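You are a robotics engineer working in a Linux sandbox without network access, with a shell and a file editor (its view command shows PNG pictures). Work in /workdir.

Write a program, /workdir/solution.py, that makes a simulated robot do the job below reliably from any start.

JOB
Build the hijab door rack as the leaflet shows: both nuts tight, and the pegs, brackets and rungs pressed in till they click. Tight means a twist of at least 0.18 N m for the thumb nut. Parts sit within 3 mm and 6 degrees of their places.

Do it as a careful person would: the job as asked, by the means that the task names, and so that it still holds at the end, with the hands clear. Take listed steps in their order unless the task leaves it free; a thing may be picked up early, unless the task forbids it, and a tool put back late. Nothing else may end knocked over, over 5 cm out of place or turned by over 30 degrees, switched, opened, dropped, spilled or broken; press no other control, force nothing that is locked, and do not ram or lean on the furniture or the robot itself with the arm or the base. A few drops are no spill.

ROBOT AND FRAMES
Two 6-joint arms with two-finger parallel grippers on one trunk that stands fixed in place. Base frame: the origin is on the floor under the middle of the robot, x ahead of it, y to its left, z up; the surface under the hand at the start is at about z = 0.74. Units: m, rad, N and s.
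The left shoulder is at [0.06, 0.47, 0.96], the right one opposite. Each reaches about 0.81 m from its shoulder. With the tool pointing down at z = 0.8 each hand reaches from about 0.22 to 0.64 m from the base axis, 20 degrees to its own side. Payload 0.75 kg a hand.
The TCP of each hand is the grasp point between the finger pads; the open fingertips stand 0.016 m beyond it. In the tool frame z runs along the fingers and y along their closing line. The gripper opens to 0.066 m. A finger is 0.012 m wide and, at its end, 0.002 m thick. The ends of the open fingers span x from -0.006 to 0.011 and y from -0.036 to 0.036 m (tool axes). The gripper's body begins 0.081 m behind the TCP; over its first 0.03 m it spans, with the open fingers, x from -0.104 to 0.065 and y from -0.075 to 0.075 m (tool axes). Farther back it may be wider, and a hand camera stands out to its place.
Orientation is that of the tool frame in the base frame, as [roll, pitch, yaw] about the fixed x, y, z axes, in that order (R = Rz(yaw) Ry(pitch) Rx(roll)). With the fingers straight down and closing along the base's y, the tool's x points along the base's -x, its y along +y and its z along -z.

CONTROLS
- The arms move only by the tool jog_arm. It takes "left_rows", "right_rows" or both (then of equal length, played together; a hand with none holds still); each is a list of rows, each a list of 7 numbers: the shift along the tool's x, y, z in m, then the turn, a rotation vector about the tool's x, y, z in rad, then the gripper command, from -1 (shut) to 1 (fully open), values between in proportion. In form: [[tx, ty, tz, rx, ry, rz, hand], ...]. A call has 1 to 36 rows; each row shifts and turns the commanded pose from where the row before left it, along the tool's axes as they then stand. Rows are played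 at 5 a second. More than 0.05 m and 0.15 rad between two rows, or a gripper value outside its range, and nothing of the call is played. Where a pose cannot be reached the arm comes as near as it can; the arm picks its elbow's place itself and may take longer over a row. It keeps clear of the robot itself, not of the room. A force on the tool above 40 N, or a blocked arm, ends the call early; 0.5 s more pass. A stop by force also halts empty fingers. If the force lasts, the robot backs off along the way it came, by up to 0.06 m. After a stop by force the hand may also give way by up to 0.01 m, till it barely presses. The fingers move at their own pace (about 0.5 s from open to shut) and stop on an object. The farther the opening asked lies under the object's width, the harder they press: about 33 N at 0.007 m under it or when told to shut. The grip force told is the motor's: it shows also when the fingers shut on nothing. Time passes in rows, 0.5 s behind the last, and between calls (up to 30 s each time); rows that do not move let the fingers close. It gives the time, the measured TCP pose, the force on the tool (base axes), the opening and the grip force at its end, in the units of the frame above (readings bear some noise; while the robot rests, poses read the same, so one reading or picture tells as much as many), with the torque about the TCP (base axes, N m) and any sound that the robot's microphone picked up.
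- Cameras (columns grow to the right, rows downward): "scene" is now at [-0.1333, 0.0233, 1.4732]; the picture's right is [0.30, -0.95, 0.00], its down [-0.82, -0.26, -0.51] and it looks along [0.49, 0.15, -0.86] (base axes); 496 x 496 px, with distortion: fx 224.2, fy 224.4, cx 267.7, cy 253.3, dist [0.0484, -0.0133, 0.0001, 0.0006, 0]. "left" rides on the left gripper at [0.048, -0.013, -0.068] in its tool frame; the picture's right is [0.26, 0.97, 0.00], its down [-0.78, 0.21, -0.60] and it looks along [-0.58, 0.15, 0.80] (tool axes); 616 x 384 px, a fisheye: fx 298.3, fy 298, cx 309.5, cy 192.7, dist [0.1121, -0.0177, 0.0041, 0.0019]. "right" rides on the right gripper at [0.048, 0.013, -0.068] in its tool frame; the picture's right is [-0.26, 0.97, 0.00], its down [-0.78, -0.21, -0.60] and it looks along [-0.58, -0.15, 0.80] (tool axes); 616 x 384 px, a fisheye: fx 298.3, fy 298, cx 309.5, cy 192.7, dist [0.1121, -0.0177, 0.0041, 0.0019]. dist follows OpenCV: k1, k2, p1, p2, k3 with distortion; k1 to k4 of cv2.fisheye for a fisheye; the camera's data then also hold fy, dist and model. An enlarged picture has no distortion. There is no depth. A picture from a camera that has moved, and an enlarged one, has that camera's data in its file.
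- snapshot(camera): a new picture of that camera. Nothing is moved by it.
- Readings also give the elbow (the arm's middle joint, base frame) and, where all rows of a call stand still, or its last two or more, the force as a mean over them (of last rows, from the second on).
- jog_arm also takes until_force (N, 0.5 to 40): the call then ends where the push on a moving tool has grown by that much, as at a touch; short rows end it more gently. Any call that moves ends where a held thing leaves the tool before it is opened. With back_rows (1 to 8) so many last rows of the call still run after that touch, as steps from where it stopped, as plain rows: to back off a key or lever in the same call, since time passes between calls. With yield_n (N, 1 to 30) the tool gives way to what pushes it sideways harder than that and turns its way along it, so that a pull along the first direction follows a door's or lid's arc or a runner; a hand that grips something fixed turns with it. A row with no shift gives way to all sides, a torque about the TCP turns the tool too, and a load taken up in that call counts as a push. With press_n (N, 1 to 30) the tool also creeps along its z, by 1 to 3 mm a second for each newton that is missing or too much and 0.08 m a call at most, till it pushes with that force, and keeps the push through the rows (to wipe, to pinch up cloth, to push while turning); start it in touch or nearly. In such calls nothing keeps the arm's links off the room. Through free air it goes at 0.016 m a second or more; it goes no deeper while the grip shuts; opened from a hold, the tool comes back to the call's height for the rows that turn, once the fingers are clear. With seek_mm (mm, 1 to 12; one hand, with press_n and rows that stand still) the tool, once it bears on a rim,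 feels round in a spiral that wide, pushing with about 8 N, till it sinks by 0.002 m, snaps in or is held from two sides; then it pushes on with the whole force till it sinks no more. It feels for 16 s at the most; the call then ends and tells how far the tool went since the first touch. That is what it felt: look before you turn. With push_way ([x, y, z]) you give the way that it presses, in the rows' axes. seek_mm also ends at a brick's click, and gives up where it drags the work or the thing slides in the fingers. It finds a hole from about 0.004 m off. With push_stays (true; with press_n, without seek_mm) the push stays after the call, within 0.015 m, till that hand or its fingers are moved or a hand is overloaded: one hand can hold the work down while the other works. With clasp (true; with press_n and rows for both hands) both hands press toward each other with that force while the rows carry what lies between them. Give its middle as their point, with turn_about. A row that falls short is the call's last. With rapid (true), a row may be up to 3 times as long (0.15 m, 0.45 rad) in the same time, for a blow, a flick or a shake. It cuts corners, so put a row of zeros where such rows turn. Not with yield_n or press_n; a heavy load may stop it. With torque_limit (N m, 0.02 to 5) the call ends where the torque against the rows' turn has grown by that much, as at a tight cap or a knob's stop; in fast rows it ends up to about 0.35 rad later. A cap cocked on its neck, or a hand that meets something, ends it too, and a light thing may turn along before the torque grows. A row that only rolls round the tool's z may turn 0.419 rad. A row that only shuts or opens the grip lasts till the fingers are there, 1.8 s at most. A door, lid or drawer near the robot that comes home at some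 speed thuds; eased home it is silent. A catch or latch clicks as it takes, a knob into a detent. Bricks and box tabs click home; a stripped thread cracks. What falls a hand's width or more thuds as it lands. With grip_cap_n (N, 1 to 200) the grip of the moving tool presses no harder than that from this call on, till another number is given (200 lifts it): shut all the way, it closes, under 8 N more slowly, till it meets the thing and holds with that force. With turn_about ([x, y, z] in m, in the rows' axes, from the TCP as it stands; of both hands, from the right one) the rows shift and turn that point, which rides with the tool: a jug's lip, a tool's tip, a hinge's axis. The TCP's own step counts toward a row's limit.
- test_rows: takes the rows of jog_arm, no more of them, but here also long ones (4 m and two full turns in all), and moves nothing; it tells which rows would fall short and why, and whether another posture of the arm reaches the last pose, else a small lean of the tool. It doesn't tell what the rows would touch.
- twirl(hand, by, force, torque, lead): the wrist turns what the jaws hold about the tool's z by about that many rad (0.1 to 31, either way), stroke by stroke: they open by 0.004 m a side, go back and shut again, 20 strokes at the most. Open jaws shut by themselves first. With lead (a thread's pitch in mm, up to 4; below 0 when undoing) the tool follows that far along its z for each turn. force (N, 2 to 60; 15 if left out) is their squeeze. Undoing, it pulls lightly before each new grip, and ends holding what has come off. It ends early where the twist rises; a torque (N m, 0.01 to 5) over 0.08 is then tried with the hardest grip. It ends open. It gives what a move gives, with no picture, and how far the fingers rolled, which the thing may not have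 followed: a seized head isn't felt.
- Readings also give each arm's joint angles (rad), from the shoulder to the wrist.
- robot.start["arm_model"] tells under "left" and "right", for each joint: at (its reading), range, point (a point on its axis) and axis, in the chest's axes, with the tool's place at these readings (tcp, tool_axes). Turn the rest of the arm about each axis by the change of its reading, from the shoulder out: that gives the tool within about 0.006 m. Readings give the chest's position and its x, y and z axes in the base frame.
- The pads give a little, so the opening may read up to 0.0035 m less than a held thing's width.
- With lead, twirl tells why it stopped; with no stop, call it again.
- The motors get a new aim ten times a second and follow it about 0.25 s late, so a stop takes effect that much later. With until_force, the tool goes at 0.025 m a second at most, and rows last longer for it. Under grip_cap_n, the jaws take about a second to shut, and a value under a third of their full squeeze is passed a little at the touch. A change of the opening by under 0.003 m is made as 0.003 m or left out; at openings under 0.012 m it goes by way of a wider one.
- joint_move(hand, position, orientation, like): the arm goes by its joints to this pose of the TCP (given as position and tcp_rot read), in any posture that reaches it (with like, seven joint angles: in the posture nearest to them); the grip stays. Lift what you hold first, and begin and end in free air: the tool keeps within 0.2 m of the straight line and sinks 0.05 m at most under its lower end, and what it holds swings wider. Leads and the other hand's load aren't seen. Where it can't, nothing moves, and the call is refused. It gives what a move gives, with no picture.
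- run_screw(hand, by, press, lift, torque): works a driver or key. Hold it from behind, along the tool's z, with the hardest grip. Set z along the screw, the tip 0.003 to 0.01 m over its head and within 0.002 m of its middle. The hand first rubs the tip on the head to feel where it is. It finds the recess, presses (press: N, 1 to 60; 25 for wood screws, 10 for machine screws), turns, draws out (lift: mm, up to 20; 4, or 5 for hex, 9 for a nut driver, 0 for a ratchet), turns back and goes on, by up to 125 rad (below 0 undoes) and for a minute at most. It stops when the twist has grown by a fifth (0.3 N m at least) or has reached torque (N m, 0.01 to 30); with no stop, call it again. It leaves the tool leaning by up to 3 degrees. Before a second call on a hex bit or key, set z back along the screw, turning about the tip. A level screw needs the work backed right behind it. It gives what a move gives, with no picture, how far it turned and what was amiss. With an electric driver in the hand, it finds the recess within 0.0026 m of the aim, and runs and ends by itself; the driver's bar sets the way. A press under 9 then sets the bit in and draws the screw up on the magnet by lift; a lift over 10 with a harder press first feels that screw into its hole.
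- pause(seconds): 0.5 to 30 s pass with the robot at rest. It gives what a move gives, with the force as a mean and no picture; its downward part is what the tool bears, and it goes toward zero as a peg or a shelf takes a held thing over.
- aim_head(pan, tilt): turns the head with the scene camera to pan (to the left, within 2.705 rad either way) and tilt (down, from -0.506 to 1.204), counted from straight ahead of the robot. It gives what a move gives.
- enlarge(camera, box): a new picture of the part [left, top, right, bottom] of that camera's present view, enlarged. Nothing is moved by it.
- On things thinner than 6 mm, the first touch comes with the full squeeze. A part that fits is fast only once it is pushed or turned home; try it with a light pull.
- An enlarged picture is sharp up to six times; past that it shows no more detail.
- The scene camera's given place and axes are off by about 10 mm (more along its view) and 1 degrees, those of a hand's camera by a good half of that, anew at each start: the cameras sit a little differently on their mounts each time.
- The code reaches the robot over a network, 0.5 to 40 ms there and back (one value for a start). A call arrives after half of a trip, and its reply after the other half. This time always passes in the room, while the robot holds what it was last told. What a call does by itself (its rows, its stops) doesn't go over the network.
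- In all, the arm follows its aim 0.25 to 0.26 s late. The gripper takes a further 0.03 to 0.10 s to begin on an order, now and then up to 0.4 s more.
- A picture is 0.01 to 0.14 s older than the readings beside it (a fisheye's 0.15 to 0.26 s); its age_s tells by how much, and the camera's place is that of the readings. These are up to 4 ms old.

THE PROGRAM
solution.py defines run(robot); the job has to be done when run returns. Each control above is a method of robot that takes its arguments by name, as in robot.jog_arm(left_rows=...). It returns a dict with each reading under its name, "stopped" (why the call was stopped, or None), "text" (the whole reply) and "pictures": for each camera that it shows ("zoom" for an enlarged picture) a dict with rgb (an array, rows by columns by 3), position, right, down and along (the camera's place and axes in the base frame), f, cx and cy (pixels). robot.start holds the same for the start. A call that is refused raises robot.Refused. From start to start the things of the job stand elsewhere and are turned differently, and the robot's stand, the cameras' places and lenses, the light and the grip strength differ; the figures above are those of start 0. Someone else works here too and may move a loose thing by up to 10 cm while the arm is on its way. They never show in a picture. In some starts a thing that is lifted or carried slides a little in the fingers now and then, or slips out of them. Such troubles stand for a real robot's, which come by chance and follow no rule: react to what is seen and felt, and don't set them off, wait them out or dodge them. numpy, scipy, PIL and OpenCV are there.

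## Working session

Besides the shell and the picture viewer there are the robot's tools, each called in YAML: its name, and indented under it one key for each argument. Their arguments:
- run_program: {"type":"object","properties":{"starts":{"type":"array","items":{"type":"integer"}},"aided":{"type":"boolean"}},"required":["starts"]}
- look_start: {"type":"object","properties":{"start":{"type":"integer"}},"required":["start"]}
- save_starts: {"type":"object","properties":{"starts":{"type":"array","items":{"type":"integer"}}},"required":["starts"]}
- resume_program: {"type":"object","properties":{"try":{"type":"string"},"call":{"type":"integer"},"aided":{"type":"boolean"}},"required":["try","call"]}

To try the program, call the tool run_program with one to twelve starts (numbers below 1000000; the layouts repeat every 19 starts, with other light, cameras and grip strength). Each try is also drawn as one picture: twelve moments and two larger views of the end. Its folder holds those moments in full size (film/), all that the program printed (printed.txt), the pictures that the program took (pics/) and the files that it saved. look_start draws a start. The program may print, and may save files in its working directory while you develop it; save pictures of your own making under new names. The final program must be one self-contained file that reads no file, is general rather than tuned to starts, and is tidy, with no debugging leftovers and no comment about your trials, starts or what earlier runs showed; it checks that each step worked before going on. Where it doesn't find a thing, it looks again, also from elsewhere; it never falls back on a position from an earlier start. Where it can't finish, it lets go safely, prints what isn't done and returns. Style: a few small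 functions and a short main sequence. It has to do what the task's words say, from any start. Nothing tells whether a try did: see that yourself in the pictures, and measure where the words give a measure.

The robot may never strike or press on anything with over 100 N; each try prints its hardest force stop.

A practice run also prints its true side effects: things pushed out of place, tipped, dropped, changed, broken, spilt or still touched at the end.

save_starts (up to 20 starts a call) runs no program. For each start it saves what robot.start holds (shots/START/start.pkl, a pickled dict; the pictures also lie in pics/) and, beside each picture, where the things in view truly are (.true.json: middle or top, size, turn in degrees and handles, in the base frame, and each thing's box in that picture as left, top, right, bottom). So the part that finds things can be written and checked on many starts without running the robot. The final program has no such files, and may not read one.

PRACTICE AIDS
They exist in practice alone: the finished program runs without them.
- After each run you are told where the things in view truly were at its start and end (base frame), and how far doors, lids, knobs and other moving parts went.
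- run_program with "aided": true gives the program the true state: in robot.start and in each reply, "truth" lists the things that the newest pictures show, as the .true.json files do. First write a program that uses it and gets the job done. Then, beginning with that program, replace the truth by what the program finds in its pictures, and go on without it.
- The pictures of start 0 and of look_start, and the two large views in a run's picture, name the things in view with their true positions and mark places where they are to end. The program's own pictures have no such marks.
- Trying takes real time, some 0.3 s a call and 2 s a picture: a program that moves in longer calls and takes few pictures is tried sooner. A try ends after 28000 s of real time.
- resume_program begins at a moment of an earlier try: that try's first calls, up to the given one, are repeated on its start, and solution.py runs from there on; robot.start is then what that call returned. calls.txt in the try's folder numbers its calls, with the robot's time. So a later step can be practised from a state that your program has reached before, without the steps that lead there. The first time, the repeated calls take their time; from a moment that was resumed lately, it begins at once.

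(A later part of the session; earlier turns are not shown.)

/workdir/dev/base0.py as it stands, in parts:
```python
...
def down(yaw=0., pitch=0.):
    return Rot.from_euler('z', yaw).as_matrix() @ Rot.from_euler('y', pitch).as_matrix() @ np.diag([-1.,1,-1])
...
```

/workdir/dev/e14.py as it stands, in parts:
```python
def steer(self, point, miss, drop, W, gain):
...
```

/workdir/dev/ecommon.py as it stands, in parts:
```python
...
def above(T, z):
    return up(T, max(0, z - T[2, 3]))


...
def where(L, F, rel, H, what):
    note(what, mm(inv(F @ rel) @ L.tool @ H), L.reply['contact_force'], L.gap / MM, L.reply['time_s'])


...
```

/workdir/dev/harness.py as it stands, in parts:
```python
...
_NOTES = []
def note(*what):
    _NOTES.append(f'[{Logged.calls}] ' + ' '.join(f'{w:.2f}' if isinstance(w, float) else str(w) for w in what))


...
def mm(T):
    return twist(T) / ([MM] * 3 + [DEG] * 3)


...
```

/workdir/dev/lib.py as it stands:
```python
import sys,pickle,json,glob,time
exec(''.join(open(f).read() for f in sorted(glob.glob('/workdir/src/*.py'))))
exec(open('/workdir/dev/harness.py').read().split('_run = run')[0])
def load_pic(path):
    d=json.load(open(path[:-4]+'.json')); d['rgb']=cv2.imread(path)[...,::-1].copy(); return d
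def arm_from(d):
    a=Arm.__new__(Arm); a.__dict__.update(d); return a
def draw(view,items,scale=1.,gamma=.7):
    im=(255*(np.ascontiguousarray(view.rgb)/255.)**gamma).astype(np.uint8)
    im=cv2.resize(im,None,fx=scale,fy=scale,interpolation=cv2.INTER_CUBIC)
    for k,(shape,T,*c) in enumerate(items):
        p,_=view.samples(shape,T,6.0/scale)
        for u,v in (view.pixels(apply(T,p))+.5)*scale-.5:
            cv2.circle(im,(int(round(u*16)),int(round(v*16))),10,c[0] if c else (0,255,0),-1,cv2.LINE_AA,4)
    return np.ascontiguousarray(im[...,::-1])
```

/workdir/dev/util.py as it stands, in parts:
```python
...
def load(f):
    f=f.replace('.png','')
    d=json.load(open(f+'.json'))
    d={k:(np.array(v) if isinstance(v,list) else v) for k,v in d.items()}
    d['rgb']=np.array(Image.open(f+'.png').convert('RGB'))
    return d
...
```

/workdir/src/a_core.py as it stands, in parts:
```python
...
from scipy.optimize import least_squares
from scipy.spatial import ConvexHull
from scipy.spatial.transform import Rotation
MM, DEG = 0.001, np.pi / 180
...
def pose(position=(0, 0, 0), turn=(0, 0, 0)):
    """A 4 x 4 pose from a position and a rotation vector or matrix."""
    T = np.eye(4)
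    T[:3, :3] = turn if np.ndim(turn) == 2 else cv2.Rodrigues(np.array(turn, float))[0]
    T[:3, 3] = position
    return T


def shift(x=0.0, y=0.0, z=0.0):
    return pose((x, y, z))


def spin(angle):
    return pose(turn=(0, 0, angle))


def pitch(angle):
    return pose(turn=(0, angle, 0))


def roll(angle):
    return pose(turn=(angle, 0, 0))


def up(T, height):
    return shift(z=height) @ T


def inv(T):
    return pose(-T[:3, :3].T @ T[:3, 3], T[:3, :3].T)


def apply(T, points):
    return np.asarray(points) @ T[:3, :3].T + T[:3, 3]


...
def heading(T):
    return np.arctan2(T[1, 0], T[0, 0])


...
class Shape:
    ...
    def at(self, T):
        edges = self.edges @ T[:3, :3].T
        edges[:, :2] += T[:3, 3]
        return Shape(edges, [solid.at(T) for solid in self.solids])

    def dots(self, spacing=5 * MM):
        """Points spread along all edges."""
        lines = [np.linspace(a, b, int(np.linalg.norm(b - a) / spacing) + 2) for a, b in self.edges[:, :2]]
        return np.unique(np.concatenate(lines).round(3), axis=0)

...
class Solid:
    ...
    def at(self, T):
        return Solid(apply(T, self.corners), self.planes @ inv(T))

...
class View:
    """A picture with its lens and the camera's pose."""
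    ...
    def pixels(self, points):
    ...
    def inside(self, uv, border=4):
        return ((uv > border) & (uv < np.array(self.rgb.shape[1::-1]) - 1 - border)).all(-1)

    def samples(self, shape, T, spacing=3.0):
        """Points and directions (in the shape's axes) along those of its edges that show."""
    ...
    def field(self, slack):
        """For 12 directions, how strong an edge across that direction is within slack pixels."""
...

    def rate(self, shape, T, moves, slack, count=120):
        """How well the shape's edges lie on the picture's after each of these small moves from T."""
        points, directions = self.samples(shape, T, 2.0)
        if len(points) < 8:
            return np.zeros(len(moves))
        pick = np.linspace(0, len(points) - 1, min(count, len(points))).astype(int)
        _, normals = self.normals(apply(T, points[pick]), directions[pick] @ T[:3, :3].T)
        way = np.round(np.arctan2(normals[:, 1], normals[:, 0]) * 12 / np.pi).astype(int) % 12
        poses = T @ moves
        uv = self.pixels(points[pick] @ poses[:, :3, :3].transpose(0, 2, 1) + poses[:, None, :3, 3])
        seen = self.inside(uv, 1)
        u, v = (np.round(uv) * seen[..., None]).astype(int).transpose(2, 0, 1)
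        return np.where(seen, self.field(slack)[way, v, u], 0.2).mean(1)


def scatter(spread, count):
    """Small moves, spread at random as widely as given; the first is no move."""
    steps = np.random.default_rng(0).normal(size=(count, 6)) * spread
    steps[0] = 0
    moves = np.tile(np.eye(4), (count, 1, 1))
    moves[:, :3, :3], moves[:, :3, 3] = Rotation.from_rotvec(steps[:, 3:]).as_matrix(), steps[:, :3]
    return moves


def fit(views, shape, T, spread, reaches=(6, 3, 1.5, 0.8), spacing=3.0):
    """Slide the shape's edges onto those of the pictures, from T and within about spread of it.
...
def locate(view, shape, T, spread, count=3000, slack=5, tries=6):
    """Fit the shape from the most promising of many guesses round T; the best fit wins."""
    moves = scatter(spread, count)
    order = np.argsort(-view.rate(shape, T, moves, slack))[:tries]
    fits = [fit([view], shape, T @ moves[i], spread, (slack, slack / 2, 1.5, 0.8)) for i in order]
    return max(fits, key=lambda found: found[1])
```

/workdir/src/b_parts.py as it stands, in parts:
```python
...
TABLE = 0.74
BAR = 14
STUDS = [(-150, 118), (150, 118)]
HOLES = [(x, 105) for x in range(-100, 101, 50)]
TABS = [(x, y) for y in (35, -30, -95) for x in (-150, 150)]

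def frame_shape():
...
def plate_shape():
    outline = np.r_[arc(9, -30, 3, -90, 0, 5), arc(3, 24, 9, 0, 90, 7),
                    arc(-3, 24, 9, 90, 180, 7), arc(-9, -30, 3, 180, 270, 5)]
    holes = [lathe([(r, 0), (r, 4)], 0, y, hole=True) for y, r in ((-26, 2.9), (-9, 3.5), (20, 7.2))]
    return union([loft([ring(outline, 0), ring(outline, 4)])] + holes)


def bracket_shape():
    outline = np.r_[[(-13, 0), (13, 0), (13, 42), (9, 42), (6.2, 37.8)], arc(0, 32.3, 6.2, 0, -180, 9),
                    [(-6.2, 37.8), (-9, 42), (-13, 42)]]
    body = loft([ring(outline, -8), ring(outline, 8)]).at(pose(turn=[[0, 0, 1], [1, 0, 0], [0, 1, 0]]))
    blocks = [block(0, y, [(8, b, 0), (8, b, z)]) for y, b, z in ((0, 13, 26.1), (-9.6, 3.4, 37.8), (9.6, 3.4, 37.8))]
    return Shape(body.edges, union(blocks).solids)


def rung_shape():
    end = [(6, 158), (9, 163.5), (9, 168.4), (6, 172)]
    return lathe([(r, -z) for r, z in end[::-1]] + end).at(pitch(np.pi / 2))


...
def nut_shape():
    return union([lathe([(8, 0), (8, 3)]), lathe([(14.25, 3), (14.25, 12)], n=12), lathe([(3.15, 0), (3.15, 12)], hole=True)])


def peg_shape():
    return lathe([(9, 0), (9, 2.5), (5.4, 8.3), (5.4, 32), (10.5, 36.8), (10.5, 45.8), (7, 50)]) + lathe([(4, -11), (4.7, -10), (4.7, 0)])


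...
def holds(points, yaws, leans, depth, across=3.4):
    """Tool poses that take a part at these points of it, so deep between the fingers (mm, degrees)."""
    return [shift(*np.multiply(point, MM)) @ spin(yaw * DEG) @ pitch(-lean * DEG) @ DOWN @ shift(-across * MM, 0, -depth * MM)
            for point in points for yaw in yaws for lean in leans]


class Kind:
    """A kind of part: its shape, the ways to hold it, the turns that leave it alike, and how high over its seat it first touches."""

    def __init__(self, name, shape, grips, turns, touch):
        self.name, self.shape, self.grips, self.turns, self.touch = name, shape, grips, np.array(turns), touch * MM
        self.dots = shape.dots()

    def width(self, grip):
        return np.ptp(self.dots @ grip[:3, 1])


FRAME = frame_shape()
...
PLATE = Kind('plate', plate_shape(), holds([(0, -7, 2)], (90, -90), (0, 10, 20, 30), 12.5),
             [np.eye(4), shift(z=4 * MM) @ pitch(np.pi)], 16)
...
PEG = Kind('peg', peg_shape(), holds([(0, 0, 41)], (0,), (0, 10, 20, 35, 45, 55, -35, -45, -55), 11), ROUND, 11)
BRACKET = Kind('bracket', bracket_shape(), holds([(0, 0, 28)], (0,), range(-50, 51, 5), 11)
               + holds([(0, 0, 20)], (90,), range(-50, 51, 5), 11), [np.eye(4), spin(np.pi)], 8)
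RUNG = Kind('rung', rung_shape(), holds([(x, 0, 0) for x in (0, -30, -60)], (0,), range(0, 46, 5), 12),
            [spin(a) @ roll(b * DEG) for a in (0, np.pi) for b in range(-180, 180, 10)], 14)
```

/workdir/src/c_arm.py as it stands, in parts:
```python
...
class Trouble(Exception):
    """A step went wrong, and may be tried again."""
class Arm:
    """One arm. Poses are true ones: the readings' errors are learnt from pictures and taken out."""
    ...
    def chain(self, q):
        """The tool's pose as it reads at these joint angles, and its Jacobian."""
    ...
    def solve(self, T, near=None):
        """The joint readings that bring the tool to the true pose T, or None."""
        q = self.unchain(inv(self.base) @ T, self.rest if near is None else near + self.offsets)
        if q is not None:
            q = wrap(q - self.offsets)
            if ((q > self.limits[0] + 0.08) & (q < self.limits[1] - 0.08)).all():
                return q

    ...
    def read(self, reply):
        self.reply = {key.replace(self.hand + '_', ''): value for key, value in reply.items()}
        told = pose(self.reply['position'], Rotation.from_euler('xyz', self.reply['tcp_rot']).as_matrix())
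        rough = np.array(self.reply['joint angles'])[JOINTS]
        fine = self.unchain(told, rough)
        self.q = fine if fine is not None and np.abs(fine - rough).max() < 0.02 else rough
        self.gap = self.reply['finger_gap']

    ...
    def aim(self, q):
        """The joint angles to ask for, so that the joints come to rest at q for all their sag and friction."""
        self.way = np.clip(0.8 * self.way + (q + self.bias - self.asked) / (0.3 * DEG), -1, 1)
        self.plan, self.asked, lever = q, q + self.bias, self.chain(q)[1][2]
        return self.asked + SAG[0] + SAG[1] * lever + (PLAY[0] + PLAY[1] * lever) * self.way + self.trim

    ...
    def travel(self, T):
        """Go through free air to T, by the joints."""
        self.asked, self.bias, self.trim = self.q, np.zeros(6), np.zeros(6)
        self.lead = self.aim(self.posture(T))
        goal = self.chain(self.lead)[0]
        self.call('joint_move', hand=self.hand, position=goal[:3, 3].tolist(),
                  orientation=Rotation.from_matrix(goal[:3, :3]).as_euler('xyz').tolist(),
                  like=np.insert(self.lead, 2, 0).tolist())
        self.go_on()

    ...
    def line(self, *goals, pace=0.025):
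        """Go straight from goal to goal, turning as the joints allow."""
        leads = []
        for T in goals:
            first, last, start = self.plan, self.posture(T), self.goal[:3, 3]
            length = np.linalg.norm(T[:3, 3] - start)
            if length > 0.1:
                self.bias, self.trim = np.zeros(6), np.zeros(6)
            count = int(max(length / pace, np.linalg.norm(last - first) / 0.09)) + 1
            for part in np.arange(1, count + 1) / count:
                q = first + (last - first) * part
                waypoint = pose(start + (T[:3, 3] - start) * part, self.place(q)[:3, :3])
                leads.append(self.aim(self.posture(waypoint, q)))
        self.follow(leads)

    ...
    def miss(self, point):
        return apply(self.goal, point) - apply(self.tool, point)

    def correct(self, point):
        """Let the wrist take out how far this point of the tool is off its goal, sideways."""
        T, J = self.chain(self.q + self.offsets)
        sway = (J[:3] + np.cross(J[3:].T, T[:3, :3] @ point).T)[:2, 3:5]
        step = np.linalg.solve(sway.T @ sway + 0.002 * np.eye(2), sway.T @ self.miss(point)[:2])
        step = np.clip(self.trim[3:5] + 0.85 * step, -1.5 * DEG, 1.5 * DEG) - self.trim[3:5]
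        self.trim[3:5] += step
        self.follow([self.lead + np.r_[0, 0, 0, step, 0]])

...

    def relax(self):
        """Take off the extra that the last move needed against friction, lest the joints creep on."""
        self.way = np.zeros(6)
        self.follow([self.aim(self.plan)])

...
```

```bash
cd /workdir && grep -hE "GL|Trouble|>>" runs/033_start{0,6}/notes.txt | sed -e 's/.*GL //; s/  */ /g; s/\[ /[/g' | cut -c1-150
```

```text
l (0.478, 0.37) 0 [1. 1. 0.8 1.1 0.4 1.2 1.2 1.2] late rms 1.05
l (0.478, 0.37) 1 [1.3 0.7 0.9 1. 0.6 0.7 0.6 1. ] late rms 0.76
l (0.478, 0.37) 2 [1. 1. 0.7 0.7 0.7 0.7 0.7 1.5] late rms 0.95
l (0.478, 0.37) 3 [1. 0.5 0.8 0.8 0.7 1. 0.9 1.5] late rms 1.05
l (0.465, 0.12) 0 [2.7 1.8 1.6 1.3 1.1 2.4 1.7 0.9] late rms 1.63
l (0.465, 0.12) 1 [1.5 1.5 0.9 1.2 1.2 1.2 1. 0.9] late rms 1.08
l (0.465, 0.12) 2 [1.2 1.7 1.5 1.4 1.8 2.6 2. 1.1] late rms 1.94
l (0.465, 0.12) 3 [0.9 1.6 0.8 1.4 0.8 2. 1.4 1. ] late rms 1.37
l (0.478, 0.07) 0 [1.5 1.7 1. 1.9 1.9 1.4 0.7 1.5] late rms 1.44
l (0.478, 0.07) 1 [0.8 0.5 0.5 0.9 0.5 0.6 1.4 0.7] late rms 0.85
l (0.478, 0.07) 2 [1.2 0.6 1.2 1.9 1.6 1.2 2.3 1.2] late rms 1.65
l (0.478, 0.07) 3 [2.2 1.3 1.5 1.1 1.5 0.6 0.8 0.9] late rms 1.00
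r (0.395, 0.07) 0 [2.4 1.7 0.8 0.5 1.5 1.7 0.3 1.3] late rms 1.32
r (0.395, 0.07) 1 [2.3 2.2 1.2 0.6 0.7 1.3 1.2 1.1] late rms 1.09
r (0.395, 0.07) 2 [2.3 1.2 1. 1.2 1.1 1.5 1.2 0.9] late rms 1.20
r (0.395, 0.07) 3 [2. 1.2 0.8 1.4 1.3 1.3 1.7 1.2] late rms 1.36
r (0.27, 0.07) 0 [3.1 2.7 0.9 1.1 1.6 1.4 0.3 1.5] late rms 1.31
r (0.27, 0.07) 1 [2. 2.5 0.7 1.4 0.9 1.2 1. 0.8] late rms 0.98
r (0.27, 0.07) 2 [2.7 1.7 1.3 1.8 1.6 0.8 0.8 1.2] late rms 1.16
r (0.27, 0.07) 3 [1. 1.9 0.6 1. 1.3 1.1 0.9 0.5] late rms 0.99
l (0.478, 0.37) 0 [0.8 0.8 0.7 0.5 1. 0.5 0.5 0.9] late rms 0.76
l (0.478, 0.37) 1 [0.7 0.5 0.6 0.5 0.6 0.4 0.6 0.8] late rms 0.60
l (0.478, 0.37) 2 [0.7 0.8 0.8 0.5 0.7 0.7 0.5 0.6] late rms 0.66
l (0.478, 0.37) 3 [1.1 1.1 1. 0.8 1. 1.8 0.7 1.4] late rms 1.32
l (0.465, 0.12) 0 [2.6 1.6 1.2 0.8 1.1 0.8 0.8 0.6] late rms 0.87
l (0.465, 0.12) 1 [1.8 0.7 0.7 0.9 0.6 0.5 0.4 0.6] late rms 0.53
l (0.465, 0.12) 2 [1. 1.3 0.7 0.5 1.2 0.6 0.5 0.7] late rms 0.78
l (0.465, 0.12) 3 [1.4 1.7 0.8 1.3 1. 1.2 1.2 0.6] late rms 1.02
l (0.478, 0.07) 0 [2.5 1.5 1.3 1.5 0.9 0.8 1.3 0.5] late rms 0.92
l (0.478, 0.07) 1 [0.8 0.5 0.8 1.1 1.1 0.8 0.9 1.3] late rms 1.07
l (0.478, 0.07) 2 [1.5 1.2 0.9 1.7 1.3 2. 1.3 0.6] late rms 1.39
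l (0.478, 0.07) 3 [1. 1. 1. 1.1 0.8 1. 0.8 1.7] late rms 1.12
r (0.395, 0.07) 0 [1.6 1.6 1.5 1.4 1. 1.7 1.4 1. ] late rms 1.29
r (0.395, 0.07) 1 [1.2 1.3 1.6 1. 1.3 1.3 1.2 1.2] late rms 1.24
r (0.395, 0.07) 2 [1.5 1.2 0.7 0.8 1.5 1.4 1.1 1.3] late rms 1.34
r (0.395, 0.07) 3 [0.7 1. 0.9 0.7 1. 0.7 0.9 1.7] late rms 1.15
r (0.27, 0.07) 0 [3. 1.5 1.5 0.9 0.6 1. 0.5 0.5] late rms 0.66
r (0.27, 0.07) 1 [1.1 0.6 0.9 0.9 0.7 1.1 0.6 0.4] late rms 0.73
r (0.27, 0.07) 2 [0.8 1.5 0.9 0.9 1.3 0.9 1.7 1.1] late rms 1.29
r (0.27, 0.07) 3 [0.7 1.7 1.4 0.8 0.4 0.6 1.1 0.9] late rms 0.81
```

```bash
cd /workdir
python3 - <<'E'
s=open('src/c_arm.py').read()
a=s.index('    def correct(self'); b=s.index('    def relax(self')
s=s[:a]+'''    def steer(self, point, drop=0.0):
        """Take out most of how far this point of the tool is off sideways, while going down by drop."""
        T, J = self.chain(self.q + self.offsets)
        ease = np.array([0.1, drop > 0, drop > 0, 2, 2, 0])
        sway = (J[:3] + np.cross(J[3:].T, T[:3, :3] @ point).T) * ease
        fix = self.miss(point) * [0.7, 0.7, 0]
        fix *= min(1, 2 * MM / np.linalg.norm(fix))
        self.bias = self.bias + ease * (sway.T @ np.linalg.solve(sway @ sway.T + 0.004 * np.eye(3), fix))
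        self.line(up(self.goal, -drop))

    def hover(self, T, point, tolerance):
        """Come down in small steps till just over T, with this point of the tool true sideways; gives the gap left.

        The joints stick and jump when they turn round, so a poor approach is begun again from above.
        """
        for tries in range(4):
            self.bias = np.zeros(6)
            self.line(up(T, 0.026), up(T, 0.014))
            for _ in range(9):
                gap, aside = apply(self.tool, point)[2] - apply(T, point)[2], np.linalg.norm(self.miss(point)[:2])
                if gap < 4 * MM:
                    break
                self.steer(point, 3 * MM)
            note('hover', gap / MM, self.miss(point) / MM)  # DEV
            if aside < tolerance * (1 + tries / 5):
                break
        return gap

    def centre(self, T, point):
        """Go to T near by and stay there, with this point of the tool true sideways."""
        self.line(T)
        self.relax()
        for _ in range(5):
            if np.linalg.norm(self.miss(point)[:2]) > MM:
                self.steer(point)

'''+s[b:]
s=s.replace(" * self.way + self.trim"," * self.way")
s=s.replace("self.asked, self.bias, self.trim = self.q, np.zeros(6), np.zeros(6)","self.asked, self.bias = self.q, np.zeros(6)")
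s=s.replace('''            if length > 0.1:
                self.bias, self.trim = np.zeros(6), np.zeros(6)
''','''            if length > 0.05:
                self.bias = np.zeros(6)
''')
open('src/c_arm.py','w').write(s)
E
ls runs/*/k*_survey.pkl
cat > /tmp/n3.py <<'E'
exec(open('/workdir/dev/lib.py').read())
rows=[]
for f in ('/workdir/runs/023_start18','/workdir/runs/020_start13'):
    d=pickle.load(open(glob.glob(f+'/k*_survey.pkl')[0],'rb'))
    rows.append(np.hstack([d['zooms'][k]['rgb'][...,::-1] for k in (1,0,2)]))
    print({k:v for k,v in d['zooms'][0].items() if k!='rgb'})
cv2.imwrite('/tmp/m.jpg',np.vstack(rows))
E
python3 /tmp/n3.py
```

```text
runs/020_start1/k0007_survey.pkl
runs/020_start13/k0007_survey.pkl
runs/023_start18/k0007_survey.pkl
runs/023_start6/k0007_survey.pkl
runs/025_start0/k0007_survey.pkl
runs/025_start1/k0007_survey.pkl
runs/026_start0/k0007_survey.pkl
runs/031_start0/k0007_survey.pkl
runs/031_start6/k0007_survey.pkl
{'position': array([-0.12,  0.02,  1.5 ]), 'right': array([ 0.2 , -0.98,  0.  ]), 'down': array([-0.67, -0.14, -0.73]), 'along': array([ 0.72,  0.15, -0.68]), 'f': 822.3, 'cx': 343.0, 'cy': 99.3, 'age_s': 0.101}
{'position': array([-0.12,  0.02,  1.5 ]), 'right': array([ 0.2 , -0.98,  0.  ]), 'down': array([-0.67, -0.14, -0.73]), 'along': array([ 0.72,  0.15, -0.68]), 'f': 822.9, 'cx': 342.8, 'cy': 99.1, 'age_s': 0.026}
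```

View /tmp/m.jpg

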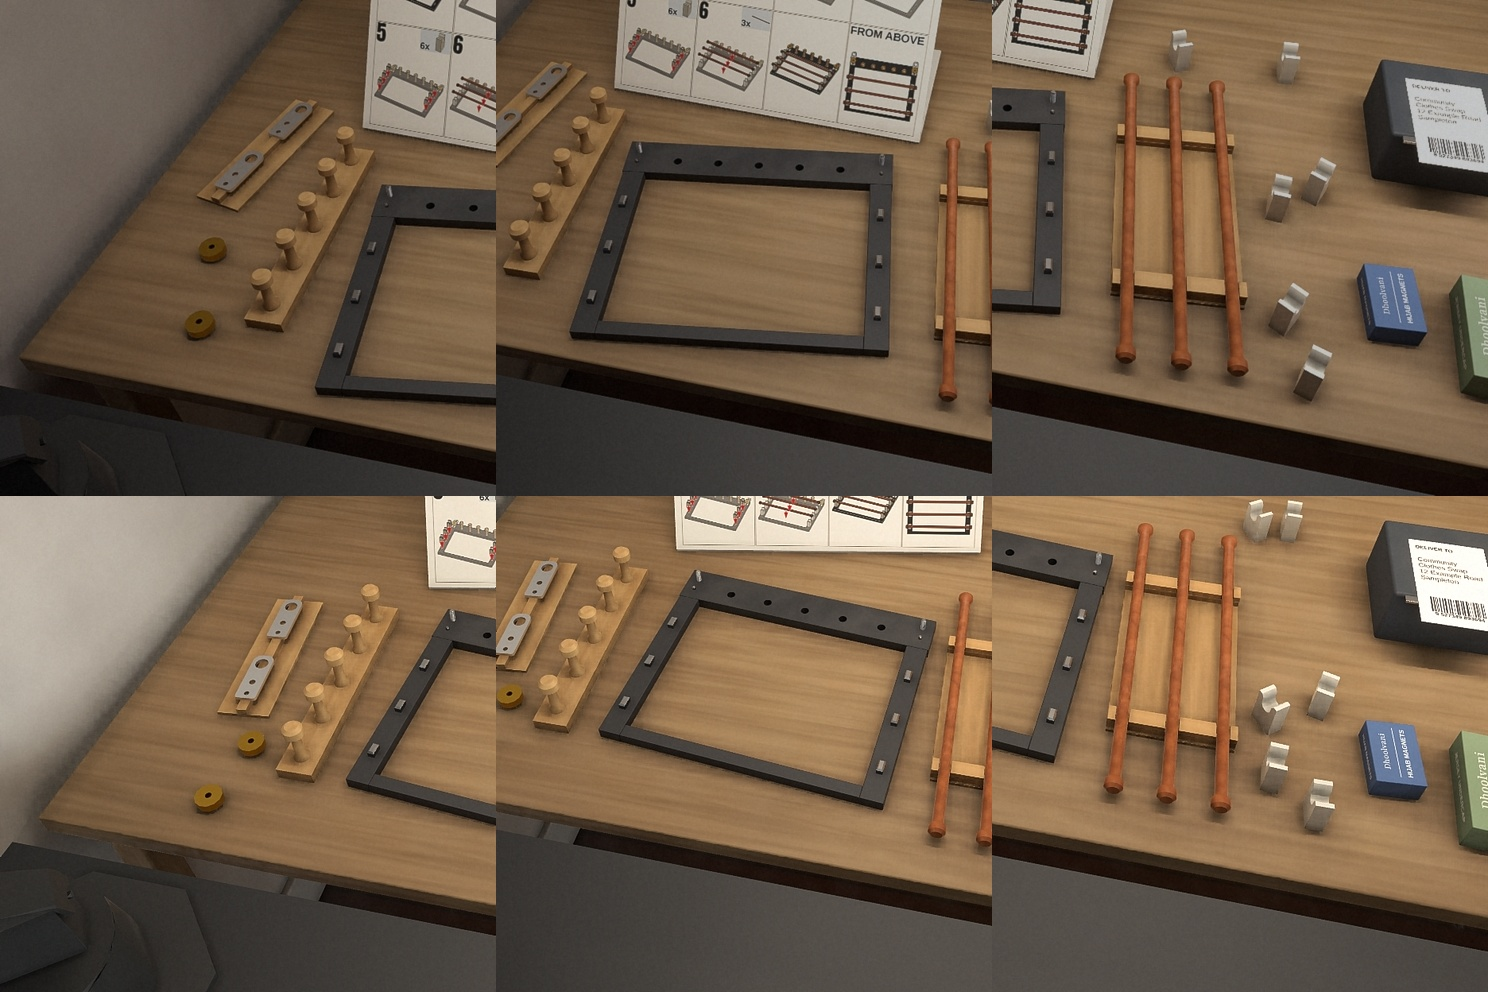

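```bash
cd /workdir && python3 - <<'E'
s=open('src/a_core.py').read()
a=s.index('    def rate(self'); b=s.index('def scatter(')
s=s[:a]+'''    def lookup(self, maps, poses, points, layer=0, beyond=0.0):
        """The mean of a map over the points, for each of these poses of them."""
        uv = self.pixels(points @ poses[:, :3, :3].transpose(0, 2, 1) + poses[:, None, :3, 3])
        seen = self.inside(uv, 1)
        u, v = (np.round(uv) * seen[..., None]).astype(int).transpose(2, 0, 1)
        return np.where(seen, maps[layer, v, u], beyond).mean(1)

    def rate(self, shape, poses, slack, count=120):
        """How well the shape's edges lie on the picture's at each of these poses, all near the first."""
        points, directions = self.samples(shape, poses[0], 2.0)
        if len(points) < 8:
            return np.zeros(len(poses))
        pick = np.linspace(0, len(points) - 1, min(count, len(points))).astype(int)
        _, normals = self.normals(apply(poses[0], points[pick]), directions[pick] @ poses[0, :3, :3].T)
        way = np.round(np.arctan2(normals[:, 1], normals[:, 0]) * 12 / np.pi).astype(int) % 12
        return self.lookup(self.field(slack), poses, points[pick], way, 0.2)


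'''+s[b:]
s=s.replace('''    moves = scatter(spread, count)
    order = np.argsort(-view.rate(shape, T, moves, slack))[:tries]
    fits = [fit([view], shape, T @ moves[i], spread, (slack, slack / 2, 1.5, 0.8)) for i in order]
''','''    guesses = T @ scatter(spread, count)
    guesses = guesses[np.argsort(-view.rate(shape, guesses, slack))[:tries]]
    fits = [fit([view], shape, guess, spread, (slack, slack / 2, 1.5, 0.8)) for guess in guesses]
''')
open('src/a_core.py','w').write(s)
E
cat > /tmp/n4.py <<'E'
exec(open('/workdir/dev/lib.py').read())
tp=lambda t,dz=0: shift(*t['centre'][:2],t['foot_top_z'][0]+dz)@spin(t['yaw']*DEG)
for f in sorted(glob.glob('/workdir/runs/*/k*_survey.pkl'))[:5]:
    d=pickle.load(open(f,'rb')); V=[View(z) for z in d['zooms']]; t0=time.time()
    Ft=tp([t for t in d['truth'] if t['name']=='rack frame'][0])
    S,m,n=locate(V[0],FRAME,shift(.46,.2,TABLE)@spin(-90*DEG),[.04,.04,.02,.01,.01,.12],count=20000,slack=9)
    S,m,n=fit(V,FRAME,S,[.02]*3+[.02]*3,(3,1.5,.8))
    print(f[14:26],round(m,2),n,mm(inv(Ft)@S),round(time.time()-t0,1))
    for v in V: v.camera=Ft@inv(S)@v.told
    ch=lambda v:np.stack([np.log((v.image[...,0]+4)/(v.image[...,1]+4)),np.log((v.image[...,1]+4)/(v.image[...,2]+4)),np.log(v.image.mean(2))],-1)
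    def col(v,P):
        u=v.pixels(P).round().astype(int); u=u[v.inside(u)]; return ch(v)[u[:,1],u[:,0]]
    wood=np.median(col(V[0],apply(Ft,np.random.uniform(-.1,.07,(200,3))*[1,1,0])),0); out=f'   wood {wood}'
    for name,kind,dz,v,pts in (('hanging plate',PLATE,0,1,[(6,-20,4),(-6,-20,4),(7,3,4),(-7,3,4)]),('scarf peg',PEG,.011,1,[(0,0,48),(0,0,38),(0,0,20)]),('rung bracket',BRACKET,0,2,[(0,0,10),(0,0,22),(0,9,30),(0,-9,30)]),('rung',RUNG,.009,2,[(x,0,0) for x in range(-150,150,30)])):
        c=np.concatenate([col(V[v],apply(tp(t,dz),np.array(pts)*MM)) for t in d['truth'] if t['name']==name])-wood
        out+=f'\n   {name} {np.median(c,0)} {c.std(0)}'
    c=ch(V[1])-wood; k=c[...,1]>.5; out+=f' yellow {np.median(c[k],0)} {k.sum()}'
    print(out)
E
python3 /tmp/n4.py
```

```text
020_start1/k 0.91 2100 [-21.68  12.02  -5.11   0.2    0.35   0.13] 0.7
   wood [0.14 0.21 4.85]
   hanging plate [-0.17 -0.24  0.13] [0.01 0.01 0.03]
   scarf peg [0.03 0.12 0.14] [0.03 0.02 0.23]
   rung bracket [-0.11 -0.15  0.  ] [0.04 0.04 0.18]
   rung [ 0.31  0.13 -0.13] [0.03 0.05 0.1 ] yellow [ 0.11  0.81 -0.48] 1177
020_start13/ 0.93 2108 [-12.37  36.59  17.66   1.69   0.95   0.19] 0.5
   wood [0.24 0.37 4.86]
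   hanging plate [-0.19 -0.29  0.14] [0.   0.   0.03]
   scarf peg [0.03 0.07 0.13] [0.02 0.02 0.18]
   rung bracket [-0.13 -0.2  -0.  ] [0.03 0.03 0.19]
   rung [ 0.31  0.14 -0.13] [0.03 0.04 0.09] yellow [ 0.08  0.79 -0.39] 1094
023_start18/ 0.89 2174 [-9.83  1.9   2.16 -0.07  0.61  0.12] 0.6
   wood [0.22 0.33 4.65]
   hanging plate [-0.15 -0.25 -0.07] [0.01 0.01 0.03]
   scarf peg [ 0.05  0.11 -0.  ] [0.05 0.05 0.38]
   rung bracket [-0.09 -0.16 -0.1 ] [0.07 0.06 0.27]
   rung [ 0.31  0.15 -0.12] [0.03 0.05 0.07] yellow [ 0.14  0.9  -0.69] 1150
023_start6/k 0.92 2150 [15.45 -7.98 -6.39 -0.65 -0.3  -1.53] 0.6
   wood [0.15 0.21 4.81]
   hanging plate [-0.16 -0.24  0.06] [0.01 0.   0.05]
   scarf peg [0.03 0.12 0.11] [0.02 0.03 0.18]
   rung bracket [-0.1  -0.13 -0.07] [0.04 0.04 0.18]
   rung [ 0.32  0.13 -0.16] [0.03 0.05 0.09] yellow [ 0.1   0.83 -0.51] 1071
025_start0/k 0.92 1999 [ -3.25  16.91 -22.36   0.25  -0.15   0.2 ] 0.5
   wood [0.18 0.24 4.88]
   hanging plate [-0.17 -0.24  0.19] [0.   0.   0.03]
   scarf peg [0.03 0.1  0.17] [0.02 0.02 0.15]
   rung bracket [-0.13 -0.16  0.08] [0.03 0.03 0.13]
   rung [ 0.31  0.12 -0.16] [0.03 0.04 0.09] yellow [ 0.1   0.82 -0.35] 1126
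```

```bash
cd /workdir && python3 - <<'E'
s=open('src/b_parts.py').read()
a=s.index('class Kind:')
s=s[:a]+'''def turned(poses, step):
    return np.array([spin(angle * DEG) @ T for T in poses for angle in range(0, 360, step)])


def lying(turn, height):
    return shift(z=TABLE + height * MM) @ turn


class Kind:
    """A kind of part.

    tint: its colour against the table's.  rests: how it lies as laid out, and how it may after a fall.
    turns: what leaves it alike.  grips, thumbs: tool poses that hold it, and that press it in.
    lead: the point that enters first.  touch, loose: its height over its seat at the first touch, and once let go.
    """

    def __init__(self, name, shape, tint, rests, turns, grips, lead, touch, loose, thumbs=()):
        self.name, self.shape, self.tint, self.rests, self.turns = name, shape, tint, rests, np.array(turns)
        self.lead, self.touch, self.loose = np.multiply(lead, MM), touch * MM, loose * MM
        self.dots, self.hull = shape.dots(), Solid(np.concatenate([solid.corners for solid in shape.solids]))
        self.grips = [(grip, self.width(grip)) for grip in grips]
        self.thumbs = [(thumb, -SLACK) for thumb in thumbs]

    def width(self, grip):
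        inside = apply(inv(grip), self.dots)
        return np.ptp(inside[np.abs(inside[:, 0]) < 20 * MM, 1])


FRAME = frame_shape()
UPRIGHT, ROUND, LEANS = np.eye(4), turned([np.eye(4)], 30), (0, 10, 20, 30, 40, 45, 50, -40, -45, -50)
PLATE = Kind('plate', plate_shape(), (-0.17, -0.25), [lying(UPRIGHT, 13), lying(UPRIGHT, 0)],
             [UPRIGHT, shift(z=4 * MM) @ pitch(np.pi)], holds([(0, -7, 2)], (90, -90), (0, 10, 20, 30), 13.5),
             lead=(0, -9, 0), touch=16, loose=0)
NUT = Kind('nut', nut_shape(), (0.1, 0.83), [lying(UPRIGHT, 0), lying(roll(np.pi / 2) @ spin(15 * DEG), 13.8), lying(roll(np.pi), 12)],
           ROUND, holds([(0, 0, 5)], (15,), (0,), 16, 0), lead=(0, 0, 0), touch=12, loose=5.6)
PEG = Kind('peg', peg_shape(), (0.03, 0.1), [lying(UPRIGHT, 14), lying(roll(87.7 * DEG), 9)],
           ROUND, holds([(0, 0, 41)], (0,), LEANS + (90,), 11),
           lead=(0, 0, -11), touch=11, loose=7, thumbs=holds([(0, 0, 50)], (0,), (0, 10, 20), 15.8))
BRACKET = Kind('bracket', bracket_shape(), (-0.12, -0.17), [lying(UPRIGHT, 0), lying(pitch(np.pi / 2), 8), lying(roll(np.pi / 2), 13)],
               [UPRIGHT, spin(np.pi)],
               holds([(0, 0, 28)], (0,), range(-50, 56, 5), 11) + holds([(0, 0, 20)], (90,), range(-50, 56, 5), 11),
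               lead=(0, 0, 0), touch=8, loose=2, thumbs=holds([(0, 0, 28)], (0,), range(0, 31, 5), 15.8))
RUNG = Kind('rung', rung_shape(), (0.31, 0.13), [lying(UPRIGHT, 19), lying(UPRIGHT, 9)],
            [UPRIGHT, spin(np.pi)], holds([(x, 0, 0) for x in (0, -30, -60)], (0,), range(0, 31, 5), 12),
            lead=(0, 0, 0), touch=12, loose=0, thumbs=holds([(x, 0, 6) for x in (0, -60)], (90, -90), (0, 10), 15.8))
PLACES = {PLATE: [(x, y + 9, BAR) for x, y in STUDS], NUT: [(x, y, BAR + 4) for x, y in STUDS],
          PEG: [(x, y, BAR) for x, y in HOLES[::-1]], BRACKET: [(x, y, BAR) for x, y in TABS],
          RUNG: [(0, y, BAR + 32.3) for y in ROWS]}
'''
s=s.replace("TABS = [(x, y) for y in (35, -30, -95) for x in (-150, 150)]","ROWS = (35, -30, -95)\nTABS = [(x, y) for x in (150, -150) for y in ROWS]\nSLACK = 14 * MM")
open('src/b_parts.py','w').write(s)
E
cat > src/d_find.py <<'E'


# ---------------------------------------------------------------- finding things with the head's camera

TILES = [(0.21, 0.23), (0.52, 0.18), (-0.11, 0.2)]
NEAR, FAR = 0.22, 0.76


def grid(xs, ys, z=0.0):
    return np.stack(np.meshgrid(xs, ys, [z], indexing='ij'), -1).reshape(-1, 3)


def moved(T, offsets):
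    poses = np.tile(T, (len(offsets), 1, 1))
    poses[:, :3, 3] += offsets
    return poses


def level(T):
    return shift(*T[:2, 3], TABLE) @ spin(heading(T))


def zoom(robot, scene, y, half):
    uv = scene.pixels(grid((NEAR, FAR), (y - half, y + half), TABLE))
    middle, size = (uv.max(0) + uv.min(0)) / 2, np.ptp(uv, axis=0).max() / 2
    return View(robot.enlarge(camera='scene', box=np.r_[middle - size, middle + size].tolist())['pictures']['zoom'])


def find_frame(views, spread):
    """The frame's pose; spread tells how far the pictures' own pose may be off in height and tilt."""
    spots = grid(np.arange(0.3, 0.62, 0.012), np.arange(0.05, 0.38, 0.012), TABLE)
    guesses = np.array([moved(spin(angle * DEG), spots) for angle in range(0, 360, 4)])
    scores = np.array([views[0].rate(FRAME, np.roll(poses, len(poses) // 2 + 14, 0), 9) for poses in guesses])
    guesses = np.roll(guesses, len(spots) // 2 + 14, 1).reshape(-1, 4, 4)[np.argsort(-scores.ravel())[:16]]
    spread = [0.03, 0.03, *spread, 0.1]
    T = max((fit(views[:1], FRAME, T, spread, (12, 6, 3, 1.5)) for T in guesses), key=lambda found: found[1])[0]
    T, match, _ = fit(views, FRAME, T, spread, (3, 1.5, 0.8))
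    note('frame found', match, mm(T))  # DEV
    if match < 0.55:
        raise Trouble('the frame is not to be seen')
    return T


def add_tints(views):
    """Give each picture the hue of its pixels, counted from that of the table top."""
    for view in views:
        view.tints = -np.diff(np.log(view.image + 4), axis=2)
    u, v = views[0].pixels(grid(np.arange(0.3, 0.65, 0.005), np.arange(0.05, 0.4, 0.005), TABLE)).round().astype(int).T
    wood = np.median(views[0].tints[v.clip(0, 495), u.clip(0, 495)], 0)
    for view in views:
        view.tints = view.tints - wood


def like(view, tint):
    width = 0.07 + 0.25 * np.linalg.norm(tint)
    return np.exp(-0.5 * (np.linalg.norm(view.tints - tint, axis=2) / width) ** 4)[None]


def guess_parts(view, kind, rests, y, half):
    """The poses in one picture at which both colour and edges suggest such a part, with their scores."""
    core = kind.hull.middle + 0.55 * (kind.dots[::len(kind.dots) // 16] - kind.hull.middle)
    colour, steps, found = like(view, kind.tint), np.arange(-9, 9) * 3.5 * MM, []
    offsets = grid(steps, steps)
    offsets = offsets[np.argsort(np.linalg.norm(offsets, axis=1))]
    for cell in grid(np.arange(NEAR + 0.03, FAR, 0.063), np.arange(y - half + 0.03, y + half, 0.063)):
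        for rest in rests:
            poses = moved(shift(*(cell - apply(rest, kind.hull.middle))[:2]) @ rest, offsets)
            shares = view.lookup(colour, poses, core)
            if shares.max() > 0.5:
                poses, shares = poses[shares > 0.5], shares[shares > 0.5]
                scores = view.rate(kind.shape, poses, 3, 48) * np.sqrt(shares)
                found += [(scores[i], poses[i], view, colour, core) for i in np.argsort(-scores)[:3]]
    return found


def find_parts(views, kind, count, taken, fallen):
    """Up to count loose parts of this kind, none of them where one is taken; fallen ones too, if asked."""
    step = int(np.clip(4 * MM / kind.hull.radius / DEG, 2, 15))
    rests = np.concatenate([[rest] if kind.turns is ROUND and abs(rest[2, 2]) > 0.99 else turned([rest], step)
                            for rest in kind.rests[:None if fallen else 1]])
    guesses = [guess for view, tile in zip(views, TILES) for guess in guess_parts(view, kind, rests, *tile)]
    middle = lambda T: apply(T, kind.hull.middle)
    apart = lambda T, others, gap: all(np.linalg.norm((middle(T) - middle(S))[:2]) > gap for S in others)
    tried, fits = [], []
    for _, T, view, colour, core in sorted(guesses, key=lambda guess: -guess[0]):
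        if len(tried) < 12 * count + 30 and sum(not apart(T, [S], 12 * MM) for S in tried) < 5:
            tried.append(T)
            T, match = fit_lying([view], kind, T, (3, 1.5, 0.8))
            fits.append((match * view.lookup(colour, T[None], core)[0] ** 0.5, T))
    parts = []
    for score, T in sorted(fits, key=lambda found: -found[0]):
        if apart(T, parts + taken, 17 * MM):
            if len(parts) < count + 1:  # DEV
                note('  part', kind.name, score, middle(T) / MM, T[2, 2], heading(T) / DEG)  # DEV
            parts += [T] * (score > 0.35)
    return parts[:count]


def fit_lying(views, kind, T, reaches):
    """Fit a part that can only slide and turn on what it lies on."""
    foot = shift(*apply(T, kind.hull.middle))
    S, match, _ = fit(views, kind.shape.at(inv(foot) @ T), foot, [0.005, 0.005, 1e-4, 1e-3, 1e-3, 0.15], reaches, 2.0)
    return S @ inv(foot) @ T, match


def find_clutter(views, known):
    """Points in the bulky things that are neither table nor known, taken to be as tall as they may be."""
    points = []
    for view, (y, half) in zip(views, TILES):
        strange = (np.linalg.norm(view.tints, axis=2) > 0.13).astype(np.uint8)
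        bulky = cv2.morphologyEx(cv2.medianBlur(strange, 9), cv2.MORPH_OPEN, cv2.getStructuringElement(cv2.MORPH_ELLIPSE, (33, 33)))
        column = grid(np.arange(NEAR + 0.08, FAR, 0.008), np.arange(y - half - 0.1, y + half, 0.008), TABLE)
        column = column[cKDTree(known[:, :2]).query(column[:, :2])[0] > 0.035]
        for _ in range(7):
            column = column[view.lookup(bulky[None], moved(np.eye(4), column), np.zeros((1, 3))) > 0]
            points.append(column)
            column = column + (0, 0, 0.01)
    return np.concatenate(points)
E
git mv src/d_plan.py src/e_plan.py 2>/dev/null || mv src/d_plan.py src/e_plan.py
sed -i 's/from scipy.spatial import ConvexHull/from scipy.spatial import ConvexHull, cKDTree/' src/a_core.py
cat > dev/f1.py <<'E'
exec(open('/workdir/dev/lib.py').read())
tp=lambda t,dz=0: shift(*t['centre'][:2],t['foot_top_z'][0]+dz)@spin(t['yaw']*DEG)
NAMES={PLATE:'hanging plate',NUT:'thumb nut',PEG:'scarf peg',BRACKET:'rung bracket',RUNG:'rung'}
for f in sys.argv[1:]:
    d=pickle.load(open(glob.glob(f+'/k*_survey.pkl')[0],'rb')); V=[View(z) for z in d['zooms']]; t0=time.time()
    Ft=tp([t for t in d['truth'] if t['name']=='rack frame'][0])
    S=find_frame(V,(.03,.03,.03))
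    eye=V[0].told[:3,3]
    tilt=pose(eye,np.cross(S[:3,2],(0,0,1)))@pose(-eye); fix=up(tilt,TABLE-(tilt@S)[2,3]); F=level(fix@S)
    for v in V: v.camera=fix@v.told
    add_tints(V); out=f'{f[-11:]} {_NOTES[-1].split()[3]} {mm(inv(Ft)@F)[[0,1,5]]} {time.time()-t0:.0f}s'; items=[]; W=Ft@inv(F)
    for kind,n in ((PLATE,2),(NUT,2),(PEG,5),(BRACKET,6),(RUNG,3)):
        t0=time.time(); _NOTES.clear(); P=find_parts(V,kind,n,[],False); sc=[float(l.split()[3]) for l in _NOTES]
        C=np.array([apply(W@T,(kind.dots.max(0)+kind.dots.min(0))/2) for T in P])
        e=[np.linalg.norm(C[:,:2]-t['centre'][:2],axis=1).min()/MM for t in d['truth'] if t['name']==NAMES[kind]]
        out+=f' | {kind.name} {len(P)} {sc[n-1]:.2f}/{sc[n] if len(sc)>n else 0:.2f} e{max(e+[0]):.0f} {time.time()-t0:.0f}s'; items+=[(kind.shape,T) for T in P]
    C=find_clutter(V,np.concatenate([apply(F,FRAME.dots())]+[apply(T,s.dots()) for s,T in items]))
    print(out)
ims=[]
for v in (V[1],V[0],V[2]):
    im=draw(v,items+[(FRAME,F)],1.)
    for u,w in v.pixels(C[C[:,2]<TABLE+.005]).astype(int): cv2.circle(im,(u,w),1,(0,0,255),-1)
    for u,w in v.pixels(C[C[:,2]>TABLE+.055]).astype(int): cv2.circle(im,(u,w),1,(255,0,0),-1)
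    ims.append(im)
cv2.imwrite('/tmp/m.jpg',np.hstack(ims))
E
python3 dev/f1.py runs/020_start1 runs/023_start18 runs/023_start6 runs/025_start0 runs/020_start13
```

```text
Traceback (most recent call last):
  File "/workdir/dev/f1.py", line 13, in <module>
    t0=time.time(); _NOTES.clear(); P=find_parts(V,kind,n,[],False); sc=[float(l.split()[3]) for l in _NOTES]
                                      ~~~~~~~~~~^^^^^^^^^^^^^^^^^^^
  File "<string>", line 807, in find_parts
TypeError: can't multiply sequence by non-int of type 'numpy.bool'
```

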